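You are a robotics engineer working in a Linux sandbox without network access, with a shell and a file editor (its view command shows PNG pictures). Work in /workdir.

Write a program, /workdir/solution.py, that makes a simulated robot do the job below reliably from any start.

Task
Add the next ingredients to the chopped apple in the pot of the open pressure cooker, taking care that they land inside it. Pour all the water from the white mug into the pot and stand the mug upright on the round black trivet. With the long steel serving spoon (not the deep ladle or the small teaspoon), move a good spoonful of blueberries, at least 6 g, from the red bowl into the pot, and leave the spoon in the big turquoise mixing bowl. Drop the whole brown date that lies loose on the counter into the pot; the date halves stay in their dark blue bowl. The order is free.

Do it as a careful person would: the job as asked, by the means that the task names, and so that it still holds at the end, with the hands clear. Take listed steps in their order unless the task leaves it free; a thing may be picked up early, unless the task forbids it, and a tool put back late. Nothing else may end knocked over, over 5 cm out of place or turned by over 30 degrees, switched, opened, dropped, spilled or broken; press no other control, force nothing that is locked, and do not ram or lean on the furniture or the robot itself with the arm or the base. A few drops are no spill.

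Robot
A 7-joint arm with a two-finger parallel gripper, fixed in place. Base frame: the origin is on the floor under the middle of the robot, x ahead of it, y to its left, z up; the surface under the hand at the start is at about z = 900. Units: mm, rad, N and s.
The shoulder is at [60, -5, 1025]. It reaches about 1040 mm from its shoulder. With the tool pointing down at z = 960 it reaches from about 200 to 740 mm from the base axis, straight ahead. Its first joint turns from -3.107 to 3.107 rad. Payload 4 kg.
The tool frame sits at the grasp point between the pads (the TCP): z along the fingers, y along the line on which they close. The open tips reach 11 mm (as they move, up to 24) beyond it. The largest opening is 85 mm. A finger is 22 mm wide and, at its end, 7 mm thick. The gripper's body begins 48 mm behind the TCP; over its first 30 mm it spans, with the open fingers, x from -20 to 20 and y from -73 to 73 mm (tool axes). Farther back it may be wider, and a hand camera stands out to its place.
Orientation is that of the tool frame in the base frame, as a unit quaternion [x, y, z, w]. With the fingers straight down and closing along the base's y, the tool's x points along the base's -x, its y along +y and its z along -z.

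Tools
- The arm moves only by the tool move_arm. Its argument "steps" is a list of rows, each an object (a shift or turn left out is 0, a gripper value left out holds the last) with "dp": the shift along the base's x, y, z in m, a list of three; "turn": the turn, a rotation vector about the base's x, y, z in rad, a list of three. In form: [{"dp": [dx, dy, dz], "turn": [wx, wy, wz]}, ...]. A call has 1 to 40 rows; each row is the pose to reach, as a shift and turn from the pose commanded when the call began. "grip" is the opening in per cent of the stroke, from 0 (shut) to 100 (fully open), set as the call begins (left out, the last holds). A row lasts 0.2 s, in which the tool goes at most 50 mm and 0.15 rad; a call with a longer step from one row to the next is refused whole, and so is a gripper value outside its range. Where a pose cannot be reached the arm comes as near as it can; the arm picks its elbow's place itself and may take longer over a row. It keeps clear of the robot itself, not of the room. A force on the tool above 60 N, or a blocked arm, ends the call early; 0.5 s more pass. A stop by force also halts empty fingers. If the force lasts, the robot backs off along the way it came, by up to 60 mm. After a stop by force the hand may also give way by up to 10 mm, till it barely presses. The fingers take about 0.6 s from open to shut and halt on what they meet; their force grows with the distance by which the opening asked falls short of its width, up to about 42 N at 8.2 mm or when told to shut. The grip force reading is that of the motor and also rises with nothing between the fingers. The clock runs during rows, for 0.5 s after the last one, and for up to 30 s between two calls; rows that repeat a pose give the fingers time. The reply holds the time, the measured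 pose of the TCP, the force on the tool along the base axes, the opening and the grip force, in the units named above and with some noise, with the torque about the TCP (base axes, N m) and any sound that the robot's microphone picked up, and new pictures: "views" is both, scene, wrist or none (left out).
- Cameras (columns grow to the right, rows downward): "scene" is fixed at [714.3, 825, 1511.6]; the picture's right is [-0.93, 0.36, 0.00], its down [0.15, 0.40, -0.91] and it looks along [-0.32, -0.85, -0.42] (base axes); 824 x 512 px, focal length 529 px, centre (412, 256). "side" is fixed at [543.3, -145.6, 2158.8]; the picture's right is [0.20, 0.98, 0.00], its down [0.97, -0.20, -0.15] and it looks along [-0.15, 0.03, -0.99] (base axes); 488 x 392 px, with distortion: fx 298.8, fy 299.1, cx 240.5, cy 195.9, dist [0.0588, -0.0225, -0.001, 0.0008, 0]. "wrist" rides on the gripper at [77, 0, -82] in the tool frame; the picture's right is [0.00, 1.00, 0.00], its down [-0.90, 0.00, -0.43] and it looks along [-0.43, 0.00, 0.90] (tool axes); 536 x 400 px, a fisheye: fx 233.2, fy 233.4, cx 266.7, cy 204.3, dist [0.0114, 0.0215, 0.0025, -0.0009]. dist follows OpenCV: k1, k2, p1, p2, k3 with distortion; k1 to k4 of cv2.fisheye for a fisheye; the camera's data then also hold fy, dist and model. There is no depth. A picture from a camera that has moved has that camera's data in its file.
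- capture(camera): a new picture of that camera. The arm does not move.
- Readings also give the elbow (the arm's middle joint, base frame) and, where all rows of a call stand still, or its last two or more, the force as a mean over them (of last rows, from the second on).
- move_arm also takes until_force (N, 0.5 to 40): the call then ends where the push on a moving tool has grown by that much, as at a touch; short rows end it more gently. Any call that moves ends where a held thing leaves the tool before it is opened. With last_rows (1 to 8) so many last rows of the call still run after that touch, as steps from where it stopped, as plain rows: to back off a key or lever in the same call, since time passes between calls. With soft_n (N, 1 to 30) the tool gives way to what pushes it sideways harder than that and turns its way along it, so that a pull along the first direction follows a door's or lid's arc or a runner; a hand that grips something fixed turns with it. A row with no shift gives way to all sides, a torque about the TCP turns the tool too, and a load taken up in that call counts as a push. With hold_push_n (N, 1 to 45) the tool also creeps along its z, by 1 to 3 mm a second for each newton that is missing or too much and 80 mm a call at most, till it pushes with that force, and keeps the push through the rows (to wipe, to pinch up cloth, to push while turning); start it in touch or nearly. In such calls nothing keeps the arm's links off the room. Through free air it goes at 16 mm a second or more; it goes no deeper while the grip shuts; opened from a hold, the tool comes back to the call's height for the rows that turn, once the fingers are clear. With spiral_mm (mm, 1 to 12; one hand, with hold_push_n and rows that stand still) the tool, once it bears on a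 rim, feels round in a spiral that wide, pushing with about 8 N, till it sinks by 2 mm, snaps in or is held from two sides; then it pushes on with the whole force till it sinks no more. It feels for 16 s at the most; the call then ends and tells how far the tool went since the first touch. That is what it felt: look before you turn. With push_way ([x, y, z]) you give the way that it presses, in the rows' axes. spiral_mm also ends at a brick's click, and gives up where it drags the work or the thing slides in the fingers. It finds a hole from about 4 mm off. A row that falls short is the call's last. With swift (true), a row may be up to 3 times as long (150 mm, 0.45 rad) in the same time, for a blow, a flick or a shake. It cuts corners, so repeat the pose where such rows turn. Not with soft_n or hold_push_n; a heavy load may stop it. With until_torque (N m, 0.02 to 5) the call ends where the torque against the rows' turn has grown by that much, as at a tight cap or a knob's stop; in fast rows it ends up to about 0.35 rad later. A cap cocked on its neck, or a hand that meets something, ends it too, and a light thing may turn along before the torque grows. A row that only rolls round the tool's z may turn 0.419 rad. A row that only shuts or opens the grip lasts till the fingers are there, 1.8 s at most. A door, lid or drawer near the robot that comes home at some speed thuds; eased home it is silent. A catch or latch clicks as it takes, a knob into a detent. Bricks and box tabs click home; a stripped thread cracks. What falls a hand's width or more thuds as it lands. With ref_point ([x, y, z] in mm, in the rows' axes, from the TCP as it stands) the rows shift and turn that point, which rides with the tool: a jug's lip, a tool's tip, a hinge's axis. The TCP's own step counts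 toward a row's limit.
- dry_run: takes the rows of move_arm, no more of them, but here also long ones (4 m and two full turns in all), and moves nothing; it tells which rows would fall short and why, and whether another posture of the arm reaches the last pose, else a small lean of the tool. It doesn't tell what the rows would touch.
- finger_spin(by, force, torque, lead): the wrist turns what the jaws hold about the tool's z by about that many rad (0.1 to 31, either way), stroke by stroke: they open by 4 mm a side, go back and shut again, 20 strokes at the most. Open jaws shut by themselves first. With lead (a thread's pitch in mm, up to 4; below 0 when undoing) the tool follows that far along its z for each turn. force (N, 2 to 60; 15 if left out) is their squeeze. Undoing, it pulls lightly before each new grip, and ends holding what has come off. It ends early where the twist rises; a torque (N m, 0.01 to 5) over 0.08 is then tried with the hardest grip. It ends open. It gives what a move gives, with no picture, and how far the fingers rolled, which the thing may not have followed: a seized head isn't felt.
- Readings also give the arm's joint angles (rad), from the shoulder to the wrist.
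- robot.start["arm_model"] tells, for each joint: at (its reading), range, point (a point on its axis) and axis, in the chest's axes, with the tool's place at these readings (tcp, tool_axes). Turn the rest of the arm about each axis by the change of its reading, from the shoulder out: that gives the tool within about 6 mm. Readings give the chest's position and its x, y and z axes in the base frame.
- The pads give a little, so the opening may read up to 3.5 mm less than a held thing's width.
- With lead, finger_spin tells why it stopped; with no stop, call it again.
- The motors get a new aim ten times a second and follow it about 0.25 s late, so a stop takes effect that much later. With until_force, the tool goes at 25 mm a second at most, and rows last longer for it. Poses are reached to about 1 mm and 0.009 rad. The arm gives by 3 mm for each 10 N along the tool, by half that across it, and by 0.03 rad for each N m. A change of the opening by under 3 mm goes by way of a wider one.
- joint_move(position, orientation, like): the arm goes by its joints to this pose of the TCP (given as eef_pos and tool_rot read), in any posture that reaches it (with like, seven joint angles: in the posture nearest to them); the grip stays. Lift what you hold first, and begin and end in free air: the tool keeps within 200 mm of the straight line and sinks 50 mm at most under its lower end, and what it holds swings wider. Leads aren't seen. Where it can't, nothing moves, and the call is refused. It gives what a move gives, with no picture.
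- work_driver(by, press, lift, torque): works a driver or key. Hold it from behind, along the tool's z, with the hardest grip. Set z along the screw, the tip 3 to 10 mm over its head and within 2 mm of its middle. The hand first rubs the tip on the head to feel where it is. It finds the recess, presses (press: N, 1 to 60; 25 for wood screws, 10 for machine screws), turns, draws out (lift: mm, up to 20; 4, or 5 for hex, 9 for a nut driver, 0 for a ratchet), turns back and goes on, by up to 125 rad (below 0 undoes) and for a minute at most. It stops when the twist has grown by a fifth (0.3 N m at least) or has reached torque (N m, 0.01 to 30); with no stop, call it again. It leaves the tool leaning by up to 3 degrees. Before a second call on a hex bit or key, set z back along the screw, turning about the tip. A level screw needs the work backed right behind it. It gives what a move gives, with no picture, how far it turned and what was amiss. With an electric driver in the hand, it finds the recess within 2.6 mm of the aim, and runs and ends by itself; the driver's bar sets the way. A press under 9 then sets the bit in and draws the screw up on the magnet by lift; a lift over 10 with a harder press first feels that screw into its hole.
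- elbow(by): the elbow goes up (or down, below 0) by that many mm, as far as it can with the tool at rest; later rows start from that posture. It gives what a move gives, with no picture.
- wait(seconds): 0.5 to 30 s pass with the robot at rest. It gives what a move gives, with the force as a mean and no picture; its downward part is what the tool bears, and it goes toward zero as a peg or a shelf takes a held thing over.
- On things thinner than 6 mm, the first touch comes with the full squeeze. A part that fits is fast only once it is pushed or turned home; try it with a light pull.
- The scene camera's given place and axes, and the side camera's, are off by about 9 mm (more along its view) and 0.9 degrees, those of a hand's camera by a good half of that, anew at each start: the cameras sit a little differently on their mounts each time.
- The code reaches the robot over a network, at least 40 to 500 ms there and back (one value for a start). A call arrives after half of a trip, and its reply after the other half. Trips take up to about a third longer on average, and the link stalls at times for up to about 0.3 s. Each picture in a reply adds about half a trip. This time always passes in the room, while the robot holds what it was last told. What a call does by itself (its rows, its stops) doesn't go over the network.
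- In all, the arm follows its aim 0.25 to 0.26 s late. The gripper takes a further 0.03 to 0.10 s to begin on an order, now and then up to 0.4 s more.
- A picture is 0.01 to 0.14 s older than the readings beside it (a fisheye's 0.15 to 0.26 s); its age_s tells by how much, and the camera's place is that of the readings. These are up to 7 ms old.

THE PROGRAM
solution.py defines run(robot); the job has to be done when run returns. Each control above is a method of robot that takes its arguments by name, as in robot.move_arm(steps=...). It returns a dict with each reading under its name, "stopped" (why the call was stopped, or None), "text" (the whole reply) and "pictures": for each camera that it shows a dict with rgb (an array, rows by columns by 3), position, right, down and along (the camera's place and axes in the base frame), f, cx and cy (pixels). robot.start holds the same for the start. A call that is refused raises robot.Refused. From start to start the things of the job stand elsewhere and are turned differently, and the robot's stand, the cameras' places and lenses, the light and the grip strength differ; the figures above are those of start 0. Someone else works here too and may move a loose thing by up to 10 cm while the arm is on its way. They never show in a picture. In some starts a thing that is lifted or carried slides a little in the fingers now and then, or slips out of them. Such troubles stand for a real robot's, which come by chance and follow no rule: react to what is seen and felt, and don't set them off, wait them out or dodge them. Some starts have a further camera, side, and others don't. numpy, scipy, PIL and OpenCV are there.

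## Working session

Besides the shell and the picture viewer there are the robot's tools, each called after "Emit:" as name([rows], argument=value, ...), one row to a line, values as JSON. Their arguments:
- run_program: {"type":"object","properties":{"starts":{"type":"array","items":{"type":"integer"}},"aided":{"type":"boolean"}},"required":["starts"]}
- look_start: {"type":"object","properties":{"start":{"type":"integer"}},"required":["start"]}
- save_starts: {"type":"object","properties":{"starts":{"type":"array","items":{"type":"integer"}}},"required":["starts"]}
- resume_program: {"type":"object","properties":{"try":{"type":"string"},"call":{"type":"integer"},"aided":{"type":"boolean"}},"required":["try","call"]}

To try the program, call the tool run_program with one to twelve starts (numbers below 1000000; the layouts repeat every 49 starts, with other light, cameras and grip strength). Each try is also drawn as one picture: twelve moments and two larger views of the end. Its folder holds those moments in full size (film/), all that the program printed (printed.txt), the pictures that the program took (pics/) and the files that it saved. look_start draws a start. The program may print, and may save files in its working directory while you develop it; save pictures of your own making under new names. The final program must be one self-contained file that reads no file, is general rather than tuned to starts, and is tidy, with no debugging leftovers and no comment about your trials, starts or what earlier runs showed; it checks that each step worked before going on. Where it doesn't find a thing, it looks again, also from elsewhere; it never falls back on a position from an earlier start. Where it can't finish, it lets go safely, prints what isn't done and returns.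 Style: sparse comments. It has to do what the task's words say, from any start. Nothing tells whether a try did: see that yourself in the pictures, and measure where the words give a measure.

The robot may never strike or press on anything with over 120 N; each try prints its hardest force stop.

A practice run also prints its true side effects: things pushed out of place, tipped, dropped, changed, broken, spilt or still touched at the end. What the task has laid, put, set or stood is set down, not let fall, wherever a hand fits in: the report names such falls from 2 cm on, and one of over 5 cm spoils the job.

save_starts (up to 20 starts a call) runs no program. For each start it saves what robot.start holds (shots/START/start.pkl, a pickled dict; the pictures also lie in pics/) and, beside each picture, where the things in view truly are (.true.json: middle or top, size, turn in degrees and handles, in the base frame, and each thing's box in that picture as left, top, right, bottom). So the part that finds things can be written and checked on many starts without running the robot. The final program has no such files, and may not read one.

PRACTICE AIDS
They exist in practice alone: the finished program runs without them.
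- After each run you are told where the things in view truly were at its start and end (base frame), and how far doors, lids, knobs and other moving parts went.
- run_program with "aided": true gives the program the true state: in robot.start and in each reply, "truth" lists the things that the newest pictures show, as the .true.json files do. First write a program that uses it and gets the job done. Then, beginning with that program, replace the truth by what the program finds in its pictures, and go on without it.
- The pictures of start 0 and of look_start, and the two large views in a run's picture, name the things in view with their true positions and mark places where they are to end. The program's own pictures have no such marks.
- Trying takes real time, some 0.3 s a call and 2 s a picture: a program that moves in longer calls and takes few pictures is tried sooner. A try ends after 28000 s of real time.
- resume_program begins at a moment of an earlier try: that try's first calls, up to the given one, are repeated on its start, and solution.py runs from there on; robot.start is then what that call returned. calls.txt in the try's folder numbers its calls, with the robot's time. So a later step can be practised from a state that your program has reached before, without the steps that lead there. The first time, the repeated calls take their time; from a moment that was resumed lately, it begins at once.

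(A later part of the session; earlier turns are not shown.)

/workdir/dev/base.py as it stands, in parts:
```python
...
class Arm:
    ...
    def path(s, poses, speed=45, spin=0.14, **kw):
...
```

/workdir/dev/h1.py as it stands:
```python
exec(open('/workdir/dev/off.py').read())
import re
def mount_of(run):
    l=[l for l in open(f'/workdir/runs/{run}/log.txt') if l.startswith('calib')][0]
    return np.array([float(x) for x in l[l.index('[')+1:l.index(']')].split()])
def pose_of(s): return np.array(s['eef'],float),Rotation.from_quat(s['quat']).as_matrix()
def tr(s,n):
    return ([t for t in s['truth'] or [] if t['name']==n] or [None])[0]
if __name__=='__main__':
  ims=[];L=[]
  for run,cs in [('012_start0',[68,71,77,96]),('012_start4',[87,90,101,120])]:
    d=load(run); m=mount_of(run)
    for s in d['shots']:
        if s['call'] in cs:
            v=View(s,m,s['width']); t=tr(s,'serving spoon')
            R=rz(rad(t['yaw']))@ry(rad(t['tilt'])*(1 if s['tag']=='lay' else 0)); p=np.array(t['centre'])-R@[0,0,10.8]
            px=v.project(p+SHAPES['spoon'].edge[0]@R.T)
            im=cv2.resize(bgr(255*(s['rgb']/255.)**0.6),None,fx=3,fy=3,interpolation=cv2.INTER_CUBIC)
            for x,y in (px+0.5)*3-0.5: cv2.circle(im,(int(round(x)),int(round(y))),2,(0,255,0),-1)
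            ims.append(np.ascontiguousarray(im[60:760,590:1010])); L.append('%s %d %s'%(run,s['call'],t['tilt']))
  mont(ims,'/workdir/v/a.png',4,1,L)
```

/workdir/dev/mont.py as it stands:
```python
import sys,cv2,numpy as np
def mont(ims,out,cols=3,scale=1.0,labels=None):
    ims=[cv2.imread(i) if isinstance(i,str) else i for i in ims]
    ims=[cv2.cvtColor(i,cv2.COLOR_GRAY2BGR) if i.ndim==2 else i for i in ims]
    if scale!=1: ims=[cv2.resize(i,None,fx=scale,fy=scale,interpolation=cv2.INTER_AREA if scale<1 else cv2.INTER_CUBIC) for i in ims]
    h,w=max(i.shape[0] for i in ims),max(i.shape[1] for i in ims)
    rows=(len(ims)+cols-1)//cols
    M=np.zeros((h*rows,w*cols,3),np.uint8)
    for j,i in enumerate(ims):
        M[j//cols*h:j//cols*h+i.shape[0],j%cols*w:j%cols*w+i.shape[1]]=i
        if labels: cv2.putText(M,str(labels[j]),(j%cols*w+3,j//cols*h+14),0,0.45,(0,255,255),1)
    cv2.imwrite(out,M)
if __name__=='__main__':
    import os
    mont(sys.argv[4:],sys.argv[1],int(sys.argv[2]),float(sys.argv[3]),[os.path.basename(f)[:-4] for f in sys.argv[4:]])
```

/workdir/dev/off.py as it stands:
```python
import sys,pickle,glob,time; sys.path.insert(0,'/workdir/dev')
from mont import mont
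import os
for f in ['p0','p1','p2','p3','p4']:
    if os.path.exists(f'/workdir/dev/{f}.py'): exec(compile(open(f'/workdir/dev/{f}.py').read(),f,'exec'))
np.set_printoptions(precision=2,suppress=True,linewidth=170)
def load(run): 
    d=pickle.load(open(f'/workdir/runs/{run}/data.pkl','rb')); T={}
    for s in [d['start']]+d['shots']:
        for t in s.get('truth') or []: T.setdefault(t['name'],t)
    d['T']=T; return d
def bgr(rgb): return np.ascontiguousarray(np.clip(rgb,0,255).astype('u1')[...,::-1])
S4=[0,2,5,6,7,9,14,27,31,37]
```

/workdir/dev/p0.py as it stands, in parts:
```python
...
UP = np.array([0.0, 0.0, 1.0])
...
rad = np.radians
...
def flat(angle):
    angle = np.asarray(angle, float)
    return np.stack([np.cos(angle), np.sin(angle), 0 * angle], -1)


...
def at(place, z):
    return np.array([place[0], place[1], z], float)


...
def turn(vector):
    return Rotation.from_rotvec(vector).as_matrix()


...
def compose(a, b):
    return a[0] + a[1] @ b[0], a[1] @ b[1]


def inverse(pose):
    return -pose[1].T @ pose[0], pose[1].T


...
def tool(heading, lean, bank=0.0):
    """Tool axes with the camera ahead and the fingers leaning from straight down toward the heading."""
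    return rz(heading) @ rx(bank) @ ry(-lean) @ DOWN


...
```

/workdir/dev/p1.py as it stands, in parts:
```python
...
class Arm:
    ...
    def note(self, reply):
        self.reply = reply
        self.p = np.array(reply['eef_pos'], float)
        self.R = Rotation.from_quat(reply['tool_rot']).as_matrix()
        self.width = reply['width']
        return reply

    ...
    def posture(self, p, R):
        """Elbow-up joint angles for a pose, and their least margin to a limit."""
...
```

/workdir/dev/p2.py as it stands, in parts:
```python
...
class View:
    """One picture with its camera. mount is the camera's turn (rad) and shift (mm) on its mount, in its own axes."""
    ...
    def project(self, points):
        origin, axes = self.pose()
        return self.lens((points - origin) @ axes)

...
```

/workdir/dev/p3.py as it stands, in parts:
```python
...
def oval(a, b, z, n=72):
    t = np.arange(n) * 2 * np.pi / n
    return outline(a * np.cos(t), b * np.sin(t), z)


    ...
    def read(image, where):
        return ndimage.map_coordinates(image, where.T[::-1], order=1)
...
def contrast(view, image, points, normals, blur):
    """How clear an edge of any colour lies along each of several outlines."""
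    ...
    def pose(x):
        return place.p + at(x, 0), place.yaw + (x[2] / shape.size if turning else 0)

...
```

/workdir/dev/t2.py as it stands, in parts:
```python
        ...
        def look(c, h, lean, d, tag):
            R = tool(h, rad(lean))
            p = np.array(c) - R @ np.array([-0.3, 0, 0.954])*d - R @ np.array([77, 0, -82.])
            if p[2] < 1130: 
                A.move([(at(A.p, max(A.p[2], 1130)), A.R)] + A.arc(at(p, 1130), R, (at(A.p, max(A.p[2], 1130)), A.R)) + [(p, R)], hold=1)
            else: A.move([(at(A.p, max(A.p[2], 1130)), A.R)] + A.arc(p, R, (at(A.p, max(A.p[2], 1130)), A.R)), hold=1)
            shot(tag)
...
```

```bash
cd /workdir; cat runs/014_start12/log.txt runs/014_start6/log.txt | cut -c1-600; python3 - <<'E'
import pickle,numpy as np
for s in range(39):
    d=pickle.load(open(f'/workdir/shots/{s}/start.pkl','rb')); print(s,d['eef_pos'],np.round(d['joint angles'],1).tolist(), end=' | ' if s%2==0 else '\n')
E
```

```text
REFUSED joint_move it found no way there; nothing moved
  #1 move t2 p[383.1, -79.4, 1153.0] h-151 l11 b-0 F[0.2, -0.3, 0.3] M[0.01, 0.01, -0.03] w85.1 f0.0 q[2.0, -0.7, 1.3, 1.4, 0.6, 2.1, 3.1] out of reach, approached as far as the arm can: row 6 (row 6: joint 6, 7 at its end (1 is at the shoulder); short by 14.0 mm and 0.122 rad)
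  #2 wait t3 p[383.1, -79.3, 1153.0] h-152 l11 b0 F[-0.3, 0.0, 0.4] M[0.0, -0.01, -0.02] w85.1 f0.1 q[2.0, -0.7, 1.3, 1.4, 0.6, 2.0, 3.1] 
REFUSED joint_move it found no way there; nothing moved
  #1 move t2 p[386.6, -60.5, 1154.9] h-149 l11 b0 F[-0.5, -0.5, 0.7] M[0.01, 0.03, 0.02] w85.1 f0.0 q[2.1, -0.6, 1.3, 1.4, 0.6, 2.1, 3.1] out of reach, approached as far as the arm can: row 6 (row 6: joint 6, 7 at its end (1 is at the shoulder); short by 12.0 mm and 0.087 rad)
  #2 wait t3 p[386.5, -60.3, 1155.1] h-150 l11 b0 F[0.8, 0.1, 0.6] M[0.0, -0.01, 0.03] w85.1 f0.2 q[2.1, -0.6, 1.3, 1.4, 0.6, 2.0, 3.1] 
0 [487.5, -104.8, 1129.3] [0.1, 0.3, 0.5, 1.2, -0.1, 1.6, -2.8] | 1 [491.0, -87.7, 1129.3] [0.1, 0.3, 0.4, 1.2, -0.1, 1.6, -2.8]
2 [488.0, -102.6, 1129.3] [0.1, 0.3, 0.4, 1.2, -0.1, 1.6, -2.8] | 3 [486.1, -110.3, 1129.3] [-0.0, 0.3, 0.3, 1.2, -0.1, 1.6, -2.8]
4 [490.8, -89.6, 1129.4] [0.1, 0.3, 0.4, 1.2, -0.1, 1.6, -2.8] | 5 [372.7, -27.2, 1129.1] [1.8, -0.6, 1.2, 1.6, 0.5, 1.7, 2.5]
6 [373.8, -2.3, 1129.1] [1.9, -0.5, 1.2, 1.6, 0.5, 1.7, 2.5] | 7 [486.9, 97.2, 1129.8] [-0.2, 0.4, -0.7, 1.2, 0.3, 1.6, 2.7]
8 [485.5, 102.3, 1129.5] [-0.4, 0.5, -1.2, 1.2, 0.5, 1.7, 2.5] | 9 [371.0, -44.4, 1129.2] [-0.2, 0.0, -0.0, 1.6, 0.0, 1.6, -3.0]
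10 [492.2, 70.5, 1129.4] [-0.1, 0.3, -0.4, 1.2, 0.1, 1.6, 2.9] | 11 [487.1, -106.6, 1129.3] [0.1, 0.3, 0.5, 1.2, -0.1, 1.6, -2.8]
12 [372.6, -28.5, 1129.2] [1.8, -0.6, 1.2, 1.6, 0.5, 1.8, 2.5] | 13 [369.9, 41.4, 1129.2] [1.9, -0.4, 1.2, 1.6, 0.4, 1.7, 2.5]
14 [491.1, 77.6, 1129.5] [-0.2, 0.4, -0.7, 1.2, 0.2, 1.6, 2.8] | 15 [485.9, 100.7, 1129.6] [-0.4, 0.5, -1.2, 1.2, 0.5, 1.7, 2.5]
16 [371.6, -40.8, 1129.3] [1.0, 0.6, 2.1, 1.6, -0.6, 1.8, -2.1] | 17 [486.7, 98.2, 1129.4] [-0.4, 0.4, -1.0, 1.2, 0.4, 1.7, 2.6]
18 [370.5, -48.7, 1129.2] [-0.2, 0.0, 0.0, 1.6, 0.0, 1.6, -3.0] | 19 [487.1, -106.2, 1129.3] [0.1, 0.3, 0.5, 1.2, -0.1, 1.6, -2.8]
20 [486.7, -108.3, 1129.3] [0.1, 0.3, 0.5, 1.2, -0.1, 1.6, -2.8] | 21 [492.8, 69.3, 1129.2] [-0.3, 0.4, -0.7, 1.2, 0.2, 1.6, 2.8]
22 [487.1, -106.8, 1129.4] [0.1, 0.3, 0.5, 1.2, -0.1, 1.6, -2.8] | 23 [486.2, 99.9, 1129.5] [-0.4, 0.5, -1.2, 1.2, 0.5, 1.7, 2.5]
24 [488.9, 87.5, 1129.3] [-0.1, 0.3, -0.4, 1.2, 0.1, 1.6, 2.8] | 25 [370.5, -48.9, 1129.4] [-0.2, 0.0, 0.0, 1.6, 0.0, 1.6, -3.0]
26 [489.0, 87.0, 1129.3] [-0.1, 0.3, -0.4, 1.2, 0.1, 1.6, 2.8] | 27 [486.7, -108.3, 1129.2] [0.1, 0.3, 0.5, 1.2, -0.1, 1.6, -2.8]
28 [487.7, -104.0, 1129.3] [0.1, 0.3, 0.4, 1.2, -0.1, 1.6, -2.8] | 29 [488.6, -99.7, 1129.1] [-0.0, 0.3, 0.3, 1.2, -0.1, 1.6, -2.8]
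30 [490.6, -91.4, 1129.3] [0.0, 0.3, 0.3, 1.2, -0.1, 1.6, -2.8] | 31 [493.2, -77.1, 1129.4] [0.2, 0.3, 0.5, 1.2, -0.1, 1.6, -2.8]
32 [369.6, -54.9, 1129.3] [-0.1, -0.0, 0.1, 1.6, 0.0, 1.6, -3.0] | 33 [485.6, 102.6, 1129.4] [-0.4, 0.5, -1.2, 1.2, 0.5, 1.7, 2.5]
34 [488.0, -101.4, 1129.4] [0.1, 0.3, 0.4, 1.2, -0.1, 1.6, -2.8] | 35 [485.3, 103.1, 1129.4] [-0.4, 0.5, -1.2, 1.2, 0.5, 1.7, 2.5]
36 [491.2, 76.4, 1129.5] [-0.2, 0.4, -0.7, 1.2, 0.2, 1.6, 2.8] | 37 [370.0, 41.5, 1129.2] [1.9, -0.4, 1.2, 1.6, 0.4, 1.7, 2.5]
38 [486.5, -109.0, 1129.1] [0.1, 0.3, 0.5, 1.2, -0.1, 1.6, -2.8] | 
```

```bash
cd /workdir; for s in 3 8; do echo == $s; grep -E "HELD|TROUBLE|WOULD|DATE|LAID|WEIGHT|REFUSED|SEEN (scoop|lay|stand)" runs/014_start$s/log.txt | cut -c1-130; done
```

```text
== 3
REFUSED joint_move it found no way there; nothing moved
DATE 0.033886827528476715 0.05205896124243736
HELD take spoon spoon score 0.70 slide 2.2  | [ 0.  1. -0.] dtilt 1 | [ 1.  2. -0.] dtilt 0
HELD near red bowl spoon score 0.92 slide 2.6  | [-0. -1. -0.] dtilt 1 | [-2. -1. -0.] dtilt 0
SEEN scoop red bowl [481.  187.9 900. ] yaw 0 score 0.68 err [ 1.  -2.1] dyaw 90
HELD scoop spoon score 0.94 slide 2.0  | [-1. -1.  0.] dtilt -0 | [-2.  0.  0.] dtilt -1
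SEEN scoop red bowl [480.4 188.7 900. ] yaw 0 score 0.81 err [ 0.4 -1.3] dyaw 90
HELD scoop spoon score 0.71 slide 15.9  | [-0. -0.  1.] dtilt 0 | [-2. -6. 11.] dtilt -5
HELD scoop spoon score 0.88 slide 14.4  | [ -4. -11.  -3.] dtilt 4 | [-1.  0. -1.] dtilt 0
HELD near pot spoon score 0.88 slide 1.9  | [-0.  0. -1.] dtilt 1 | [-2.  1. -1.] dtilt 1
HELD tip spoon score 0.87 slide 2.3  | [-1.  1. -1.] dtilt 1 | [-2.  1. -1.] dtilt 2
HELD near mixing bowl spoon score 0.91 slide 7.3  | [-2.  1. -1.] dtilt 3 | [-2.  1. -1.] dtilt -0
HELD near mixing bowl spoon score 0.92 slide 1.0  | [-1.  1. -1.] dtilt -0 | [-2.  1. -1.] dtilt -0
SEEN lay mixing bowl [280.2 139.5 900. ] yaw 0 score 0.92 err [ 0.2 -0.5] dyaw 90
HELD lay spoon score 0.88 slide 2.0  | [-1.  1. -0.] dtilt 0 | [-2.  1. -0.] dtilt -1
SEEN lay mixing bowl [280.3 139.3 900. ] yaw 0 score 0.78 err [ 0.3 -0.7] dyaw 90
HELD lay spoon score 0.87 slide 1.3  | [-1.  1. -0.] dtilt 0 | [-1.  1. -0.] dtilt -0
LAID 0.8138168454170227
HELD take mug mug score 0.77 slide 2.7  | [ 0. -0. -0.] dtilt -0 | [ 2.  1. -2.] dtilt -0
HELD near pot mug score 0.79 slide 2.5  | [1. 0. 0.] dtilt -0 | [ 1.  1. -1.] dtilt -1
WEIGHT 4.53 2.89
HELD near trivet mug score 0.75 slide 3.2  | [ 3.  5. -3.] dtilt 7 | [ 3.  6. -4.] dtilt 6
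SEEN stand trivet [390.5 -27.4 900. ] yaw 0 score 0.55 err [0.5 2.6] dyaw 90
HELD stand mug score 0.80 slide 4.7  | [ 3.  4. -3.] dtilt 6 | [ 2.  4. -3.] dtilt 4
SEEN stand trivet [390.1 -29.8 900. ] yaw 0 score 0.00 err [0.1 0.2] dyaw 90
WOULD RAISE trivet
HELD stand mug score 0.82 slide 3.7  | [ 3.  4. -3.] dtilt 7 | [ 2.  5. -3.] dtilt 5
SEEN stand trivet [389.4 -32.1 900. ] yaw 0 score 0.55 err [-0.6 -2.1] dyaw 90
SEEN stand mug [397.2 -17.8 918. ] yaw 234 score 0.55 err [ 0.3 -1.4] dyaw -1
== 8
REFUSED joint_move it found no way there; nothing moved
DATE 0.02625507302582264 0.05947339907288551
HELD take spoon spoon score 0.68 slide 2.4  | [-1.  2. -0.] dtilt -0 | [-0.  3. -0.] dtilt -1
HELD near red bowl spoon score 0.94 slide 0.9  | [-2.  1.  0.] dtilt 1 | [-1.  1.  1.] dtilt 1
SEEN scoop red bowl [484.4 186.7 900. ] yaw 0 score 0.49 err [ 4.4 -3.3] dyaw 90
HELD scoop spoon score 0.94 slide 3.9  | [-2.  1.  0.] dtilt 1 | [-2.  2.  0.] dtilt -1
SEEN scoop red bowl [480.3 188.1 900. ] yaw 0 score 0.64 err [ 0.3 -1.9] dyaw 90
HELD scoop spoon score 0.95 slide 2.9  | [-1.  1.  1.] dtilt -0 | [-1.  2.  1.] dtilt -1
HELD scoop spoon score 0.84 slide 8.8  | [-1.  1. -0.] dtilt 3 | [1. 0. 1.] dtilt -0
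HELD near pot spoon score 0.91 slide 4.2  | [1. 0. 1.] dtilt -0 | [-2.  2.  0.] dtilt 1
HELD tip spoon score 0.80 slide 4.5  | [ 2. -0.  0.] dtilt 0 | [-1.  2. -0.] dtilt 1
HELD near mixing bowl spoon score 0.95 slide 2.7  | [2. 1. 0.] dtilt 1 | [-1.  1.  1.] dtilt 1
SEEN lay mixing bowl [280.2 139.2 900. ] yaw 0 score 0.92 err [ 0.2 -0.8] dyaw 90
HELD lay spoon score 0.91 slide 3.5  | [1. 1. 0.] dtilt 0 | [-1.  2.  1.] dtilt -0
SEEN lay mixing bowl [280.3 139.5 900. ] yaw 0 score 0.82 err [ 0.3 -0.5] dyaw 90
HELD lay spoon score 0.87 slide 3.8  | [ 2.  1. -0.] dtilt 1 | [-1.  1.  2.] dtilt 0
LAID 0.817850649356842
HELD take mug mug score 0.70 slide 2.1  | [-2.  2. -0.] dtilt -0 | [ 0.  2. -1.] dtilt -0
HELD near pot mug score 0.76 slide 2.8  | [-2.  0.  0.] dtilt -0 | [ 0.  1. -1.] dtilt -0
WEIGHT 4.63 2.91
HELD near trivet mug score 0.73 slide 6.5  | [-2. -2. -0.] dtilt -0 | [ 0.  1. -0.] dtilt -2
SEEN stand trivet [391.2 -26.5 900. ] yaw 0 score 0.00 err [1.2 3.5] dyaw 90
WOULD RAISE trivet
HELD stand mug score 0.76 slide 6.3  | [-2. -2. -1.] dtilt -0 | [ 0.  1. -1.] dtilt -3
SEEN stand trivet [391.2 -26.5 900. ] yaw 0 score 0.00 err [1.2 3.5] dyaw 90
WOULD RAISE trivet
HELD stand mug score 0.74 slide 10.1  | [-1. -1. -0.] dtilt -0 | [-0.  0. -4.] dtilt -4
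SEEN stand trivet [389.6 -30.1 900. ] yaw 0 score 0.52 err [-0.4 -0.1] dyaw 90
SEEN stand mug [391.7 -27.2 918. ] yaw 46 score 0.49 err [1.9 1.5] dyaw 0
```

```bash
cd /workdir; for s in 0 5 6 37 9 7; do head -3 runs/004_start$s/log.txt | cut -c1-220; done; head -4 runs/014_start3/log.txt | cut -c1-220; grep -c REFUSED runs/01[24]*/log.txt; grep -n "jump\|joint_move" runs/004_start5/solution.py
```

```text
REFUSED joint_move it found no way there; nothing moved
  #1 move t5 p[343.2, -282.7, 1249.4] h-45 l50 b0 F[-1.7, -0.4, 0.3] M[0.04, -0.01, 0.05] w85.4 f0.0 q[0.0, -0.4, 0.4, 1.9, 0.6, 0.9, -0.5] 
  #2 wait t6 p[342.7, -283.0, 1249.9] h-45 l50 b0 F[0.4, 0.7, -0.3] M[-0.01, -0.01, 0.02] w85.4 f0.0 q[0.0, -0.4, 0.4, 1.8, 0.6, 0.9, -0.5] 
  #4 join t9 p[460.4, 0.2, 1250.2] h-0 l50 b0 F[0.3, 0.8, 0.4] M[-0.03, 0.01, -0.03] w85.4 f0.0 q[-0.0, -0.4, 0.0, 1.8, -0.0, 0.8, 0.0] 
runs/012_start0/log.txt:2
runs/012_start4/log.txt:1
runs/014_start12/log.txt:1
runs/014_start3/log.txt:1
runs/014_start6/log.txt:1
runs/014_start8/log.txt:1
102:    def jump(self, p, R):
105:        self.note(self.robot.joint_move(position=list(map(float, p)), like=like.tolist(),
188:            if first: A.jump(p, R); A.go(p, R, hold=1); first = Falsehead: cannot open 'runs/004_start0/log.txt' for reading: No such file or directory
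head: cannot open 'runs/004_start5/log.txt' for reading: No such file or directory
head: cannot open 'runs/004_start6/log.txt' for reading: No such file or directory
head: cannot open 'runs/004_start37/log.txt' for reading: No such file or directory
head: cannot open 'runs/004_start9/log.txt' for reading: No such file or directory
head: cannot open 'runs/004_start7/log.txt' for reading: No such file or directory
```

```bash
cd /workdir; sed -n 175,200p runs/004_start5/solution.py; python3 - <<'E'
import pickle,numpy as np
for s in (0,5,6,37,9,7):
    d=pickle.load(open(f'/workdir/runs/004_start{s}/data.pkl','rb'))
    l=d['log'][0]; print(s,l[0],l[-2] if s==0 else '',l[-1]['time_s'],l[-1]['joint angles'])
E
grep -B2 -A3 REFUSED runs/012_start0/log.txt | tail -7 | cut -c1-200
```

```text
        st = dict(s.start)
        pickle.dump(dict(shots=s.shots, log=s.log, start=st), open('data.pkl', 'wb'))
def run(robot):
    robot = Spy(robot); A = Arm(robot); T = robot.truth
    def shot(tag, cam='wrist'):
        robot.tag = tag; robot.capture(camera=cam)
    def polar(az, r, z): return at(A.shoulder + r*flat(az), z)
    try:
        first = True
        for az, r, z, dh, lean in [(60,400,1250,0,25),(30,400,1250,0,25),(0,400,1250,0,25),(-30,400,1250,0,25),(-60,400,1250,0,25),(-90,400,1250,0,25),
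                                   (-55,450,1150,75,15),(-40,420,1150,-75,15),(-35,380,1150,0,0),(-40,400,1150,0,50)]:
            p, R = polar(rad(az), r, z), tool(rad(az+dh), rad(lean))
            print(np.round(A.posture(p, R)[0], 2))
            if first: A.jump(p, R); A.go(p, R, hold=1); first = False
            else: A.move(A.arc(p, R), hold=1)
            shot('survey')
        def look(c, h, lean, d, tag):
            R = tool(h, rad(lean))
            p = np.array(c) - R @ np.array([-0.3, 0, 0.954])*d - R @ np.array([77, 0, -82.])
            if p[2] < 1130: 
                A.move([(at(A.p, max(A.p[2], 1130)), A.R)] + A.arc(at(p, 1130), R, (at(A.p, max(A.p[2], 1130)), A.R)) + [(p, R)], hold=1)
            else: A.move([(at(A.p, max(A.p[2], 1130)), A.R)] + A.arc(p, R, (at(A.p, max(A.p[2], 1130)), A.R)), hold=1)
            shot(tag)
        t = T['mug']; c = at(t['centre'] - 19*flat(rad(t['yaw'])), 995)
        look(c, A.azimuth(c), 17, 190, 'mug'); look(c, A.azimuth(c), 45, 170, 'mug')
        t = T['serving spoon']; c = at(t['centre'], 910)
0 joint_move {'position': [260.00000000000006, 346.5101615137755, 1250.0], 'like': [1.0471975511965976, -0.07909747654800359, 0.0, 1.3725152705627153, -5.524012574531412e-18, 1.4118425465764997, 9.626865570464997e-17], 'orientation': [0.8454971437791755, 0.4881480035599666, 0.18744220405569356, -0.10821980696905141]} 8.8 [0.979, -0.075, -0.051, 1.365, -0.012, 1.419, 0.012]
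5 joint_move  8.0 [1.018, -0.075, -0.021, 1.367, -0.005, 1.417, 0.012]
6 joint_move  7.9 [1.101, -0.082, 0.051, 1.374, 0.005, 1.412, -0.002]
37 joint_move  7.9 [1.1, -0.08, 0.047, 1.374, 0.007, 1.41, -0.002]
9 joint_move  9.4 [0.904, -0.073, -0.124, 1.363, -0.016, 1.415, 0.016]
7 joint_move  8.5 [0.892, -0.077, -0.131, 1.368, -0.021, 1.412, 0.026]
--
  #57 move t106 p[666.4, -125.9, 1257.9] h-12 l35 b0 F[1.3, -0.5, 0.0] M[0.02, 0.0, 0.01] w34.5 f0.1 q[-0.2, 0.3, -0.0, 0.9, -0.0, 1.3, 0.0] 
  #58 join t108 p[484.1, -219.7, 1192.3] h-35 l26 b0 F[0.2, 0.2, -0.5] M[-0.01, -0.01, 0.0] w34.5 f0.0 q[-0.3, 0.1, 0.1, 1.4, 0.1, 1.2, -0.2] 
REFUSED joint_move it found no way there; nothing moved
  #59 move t111 p[252.9, -213.9, 1103.1] h-65 l15 b-0 F[0.8, 1.3, -0.3] M[-0.01, 0.0, -0.03] w34.5 f0.1 q[-0.6, -0.2, 0.1, 1.9, 0.2, 1.2, -0.5] 
  #60 move t112 p[253.1, -216.1, 1103.2] h-65 l15 b-0 F[0.1, 0.1, 0.8] M[-0.04, -0.02, 0.0] w34.5 f0.1 q[-0.6, -0.2, 0.1, 1.9, 0.2, 1.2, -0.5] 
SEEN find spoon spoon [ 269.7 -250.9  900. ] yaw 270 score 0.78 err [-0.3 -0.9] dyaw 0
```

```bash
cd /workdir; cat dev/p0.py dev/p1.py > solution.py; cat >> solution.py <<'E'

def run(robot):
    A = Arm(robot)
    def go(az, r, z, lean, h=0, like=True):
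        p, R = at(A.shoulder + r * flat(rad(az)), 900 + z), tool(rad(az + h), rad(lean))
        kw = dict(like=A.posture(p, R)[0].tolist()) if like else {}
        try:
            A.note(robot.joint_move(position=list(map(float, p)), orientation=Rotation.from_matrix(R).as_quat().tolist(), **kw)); return True
        except robot.Refused: return False
    print('first', [go(-45, 400, 350, 50), go(-45, 400, 350, 50), go(-44, 400, 350, 50), go(-45, 400, 350, 20)], np.round(A.reply['joint angles'], 1))
    print(go(0, 400, 350, 20), np.round(A.reply['joint angles'], 1))
    for r, z, lean in ((400, 350, 50), (400, 350, 20), (290, 203, 15)):
        print(r, z, lean, 'refused:', [az for az in (60, 30, 0, -20, -35, -45, -48, -60, -80) if not go(az, r, z, lean)])
    print([go(-27, 476, 292, 26, -8), go(-47.5, 287, 203, 15, -17.5), go(-47.5, 287, 203, 15, -17.5, False)], np.round(A.reply['joint angles'], 1))
E
```

```text
(no output)
```

Emit:
run_program(starts=[12], aided=true)

```text
start 12: the program ran to its end; ended at 65 s after 35 calls; force stops 0; side effects: none; picture: runs/015_start12/film.png
truly, at the start (base frame, mm): mug middle [437.0, -249.0, 947.0], turned 16.0 degrees; inner pot middle [782.0, -100.0, 1056.0], turned -57.0 degrees; trivet middle [307.0, -3.0, 909.0], turned 1.0 degrees; serving spoon middle [244.0, -255.0, 911.0], turned 75.0 degrees; blueberry bowl middle [523.0, 346.0, 928.0], turned -90.0 degrees; mixing bowl middle [278.0, 241.0, 943.0], turned 87.0 degrees; date middle [350.0, -159.0, 910.0], turned 45.0 degrees; spatula middle [567.0, 15.0, 927.0], turned 64.0 degrees; stop key middle [659.0, -136.0, 1004.0], slid to -0.0 (shut 0.0, open 2.0); apple piece middle [715.0, -76.0, 1047.0], turned -58.0 degrees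; minutes dial middle [669.0, -175.0, 976.0], turned to 0.0 degrees (shut 0.0, open 270.0); apple piece middle [722.0, -94.0, 1025.0], turned -108.0 degrees; apple piece middle [741.0, -55.0, 1031.0], turned -137.0 degrees; apple piece middle [735.0, -126.0, 1057.0], turned 129.0 degrees; date bowl middle [643.0, 142.0, 919.0], turned -90.0 degrees; date half middle [653.0, 123.0, 912.0], turned 0.0 degrees
truly, at the end (base frame, mm): mug middle [437.0, -249.0, 947.0], turned 16.0 degrees; inner pot middle [782.0, -100.0, 1056.0], turned -57.0 degrees; trivet middle [307.0, -3.0, 909.0], turned 1.0 degrees; serving spoon middle [244.0, -255.0, 911.0], turned 75.0 degrees; blueberry bowl middle [523.0, 346.0, 928.0], turned -90.0 degrees; mixing bowl middle [278.0, 241.0, 943.0], turned 87.0 degrees; date middle [350.0, -159.0, 910.0], turned 45.0 degrees; stop key middle [659.0, -136.0, 1004.0], slid to -0.0 (shut 0.0, open 2.0); spatula middle [567.0, 15.0, 927.0], turned 64.0 degrees; minutes dial middle [669.0, -175.0, 976.0], turned to 0.0 degrees (shut 0.0, open 270.0)
truly, parts that move: stop key slides from 0 (shut) to 2 (open) mm: -0 at the start, -0 to -0 on the way, -0 at the end; minutes dial turns from 0 (shut) to 270 (open) degrees: 0 at the start, 0 to 0 on the way, 0 at the end; dial turns from 0 (shut) to 355 (open) degrees: 0 at the start, 0 to 0 on the way, 0 at the end
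first [False, False, False, True] [-0.6 -0.   0.2  1.3  0.   1.5  0. ]
True [-0.2 -0.  -0.2  1.3  0.   1.5  0. ]
400 350 50 refused: [-35, -45, -48, -60, -80]
400 350 20 refused: []
290 203 15 refused: [-35, -45, -48, -60]
[True, False, True] [-0.2 -0.3  0.4  1.9  0.3  1.3 -0.6]
```

```bash
cd /workdir
cat > dev/look.py <<'E'
# look.py out run... : berries after scoop, spoon after tip, mug at end of pour, last picture
import sys,pickle; sys.path.insert(0,'/workdir/dev')
from mont import mont
import numpy as np, cv2
ims=[];L=[]
for r in sys.argv[2:]:
    S=pickle.load(open(f'/workdir/runs/{r}/data.pkl','rb'))['shots']
    def last(tag,k=-1):
        c=[s for s in S if s['tag']==tag]; return c[k] if c else S[0]
    pre=[s for s in S if s['tag']=='near pot' and s.get('load')=='spoon'] or [S[0]]
    for s,(y,x,n) in [(last('drop'),(50,160,220)),(pre[-1],(30,187,160)),(last('tip'),(10,157,220)),(last('lay'),(0,117,300)),(last('pour'),(150,157,220)),(last('stand'),(80,137,260))]:
        im=((s['rgb'][y:y+n,x:x+n,::-1]/255.)**0.65*255).astype('u1')
        ims.append(cv2.resize(im,(300,300),interpolation=cv2.INTER_CUBIC)); L.append('%s %d'%(r,s['call']))
mont(ims,'/workdir/v/'+sys.argv[1]+'.png',6,1,L)
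E
python3 dev/look.py a 014_start3 014_start8
```

```text
(no output)
```

View /workdir/v/a.png

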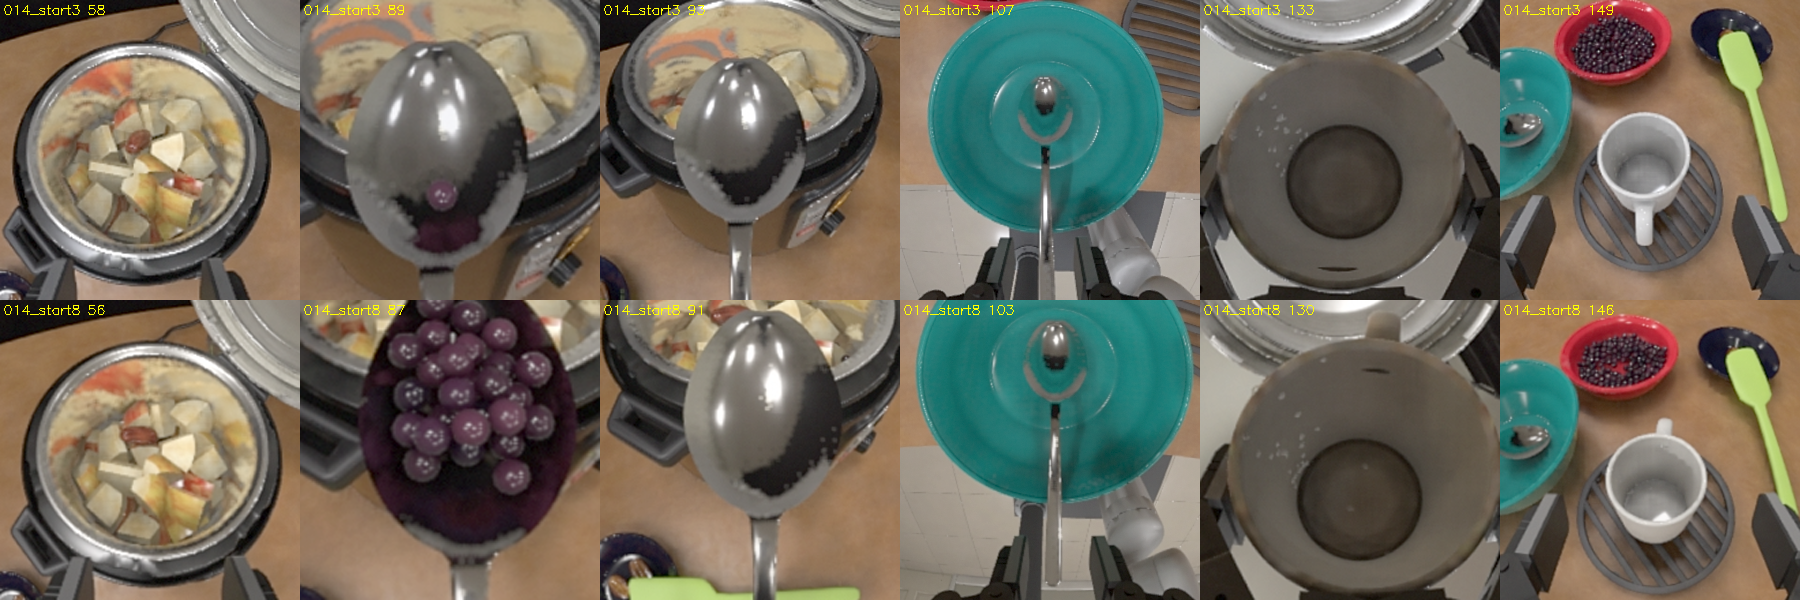

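```bash
cd /workdir; cat > dev/h4.py <<'E'
exec(open('/workdir/dev/h1.py').read().split("if __name__")[0])
def parts(view, load, pose, rims, slides, sat=0.4):
    p, R = load.grip
    points, normals = (rims[0] - p) @ R, rims[1] @ R
    ways = np.array([np.cross(R[:, 1], UP), UP, R[:, 1]]) @ R
    image = np.log(cv2.GaussianBlur(view.rgb, (0, 0), 0.7) + 15)*0.4/sat
    def scores(S, blur):
        turns = (pose[1] @ turn(np.outer(S[:, 3] / 100, [0, 1, 0]))).transpose(0, 2, 1)
        return contrast(view, image, pose[0] + (points + (S[:, :3] @ ways)[:, None]) @ turns, normals @ turns, blur) - 0.05 * ((S / slides) ** 2).sum(1)
    return scores
if __name__=='__main__':
  ims=[];LL=[]
  for run in ['012_start0','012_start4','014_start3','014_start8']:
    d=load(run); m=mount_of(run)
    for s in d['shots']:
        if s.get('load')=='mug' and s['tag'] in ('take mug','near pot','pour','near trivet','stand'):
            v=View(s,m,s['width']); t=tr(s,'mug'); pose=pose_of(s)
            p,R=compose(pose,inverse(s['grip']))
            if R[2,2]<0.9 or not t: continue
            p=np.array(t['centre'])-R@[19,0,47.5]
            im=cv2.resize(bgr(255*(s['rgb']/255.)**0.7),None,fx=2,fy=2,interpolation=cv2.INTER_CUBIC)
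            for r,z in ((39.3,95),(35,95),(35,6)):
                for x,y in (v.project(p+oval(r,r,z,36)[0]@R.T)+0.5)*2-0.5: cv2.circle(im,(int(round(x)),int(round(y))),1,(0,255,0),-1)
            ims.append(np.ascontiguousarray(im[300:740,310:750])); LL.append('%s %d tilt %s'%(run,s['call'],t['tilt']))
  print(len(ims)); k=[0,2,3,5,6,8,11,13]
  mont([ims[i] for i in k],'/workdir/v/a.png',4,1,[LL[i] for i in k])
E
python3 dev/h4.py
```

```text
Traceback (most recent call last):
  File "/workdir/dev/h4.py", line 14, in <module>
    d=load(run); m=mount_of(run)
                   ~~~~~~~~^^^^^
  File "<string>", line 5, in mount_of
ValueError: substring not found
```

View /workdir/v/a.png

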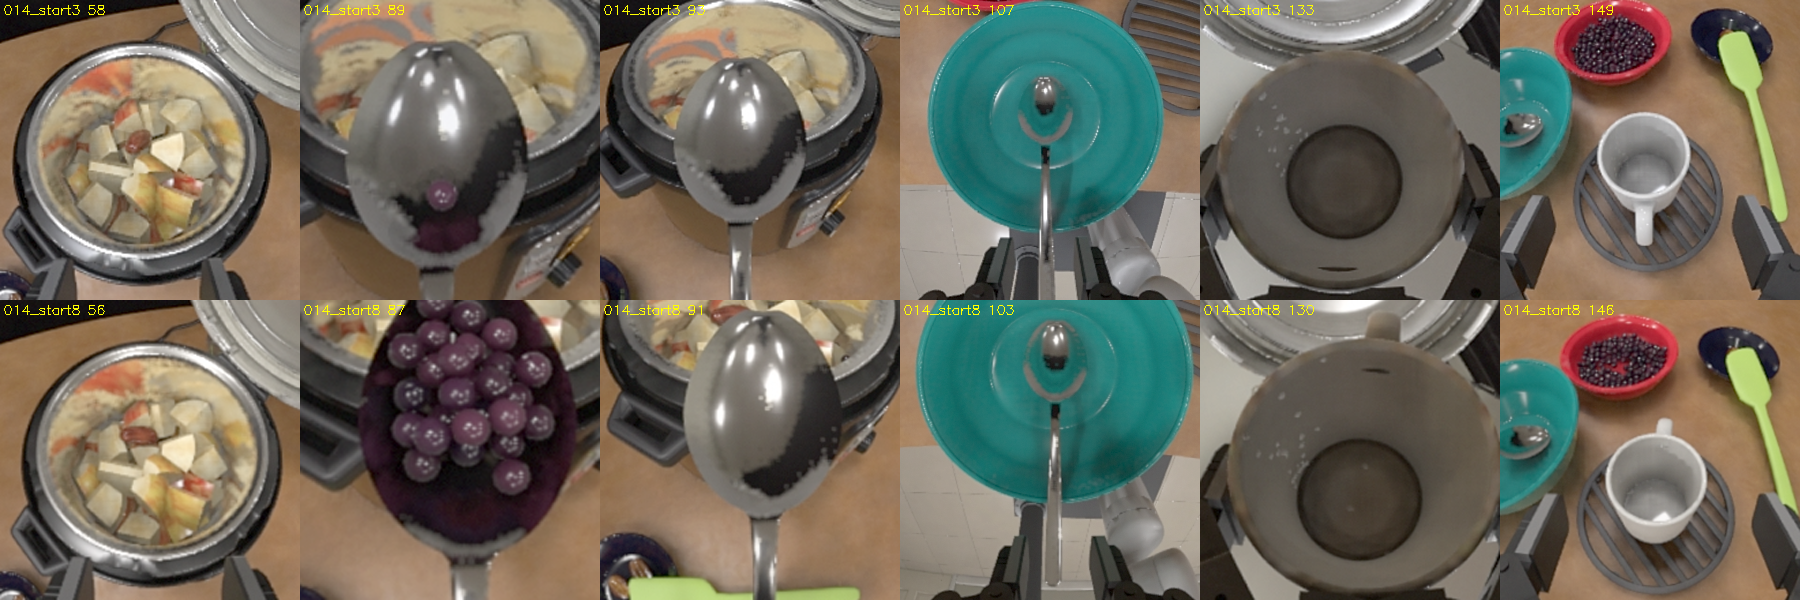

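```bash
cd /workdir; python3 - <<'E'
s=open('dev/h1.py').read()
s=s.replace("""    l=[l for l in open(f'/workdir/runs/{run}/log.txt') if l.startswith('calib')][0]
""","""    l=open(f'/workdir/runs/{run}/log.txt').read(); l=l[l.rindex('calib'):]
""")
open('dev/h1.py','w').write(s)
E
python3 dev/h4.py
```

```text
16
```

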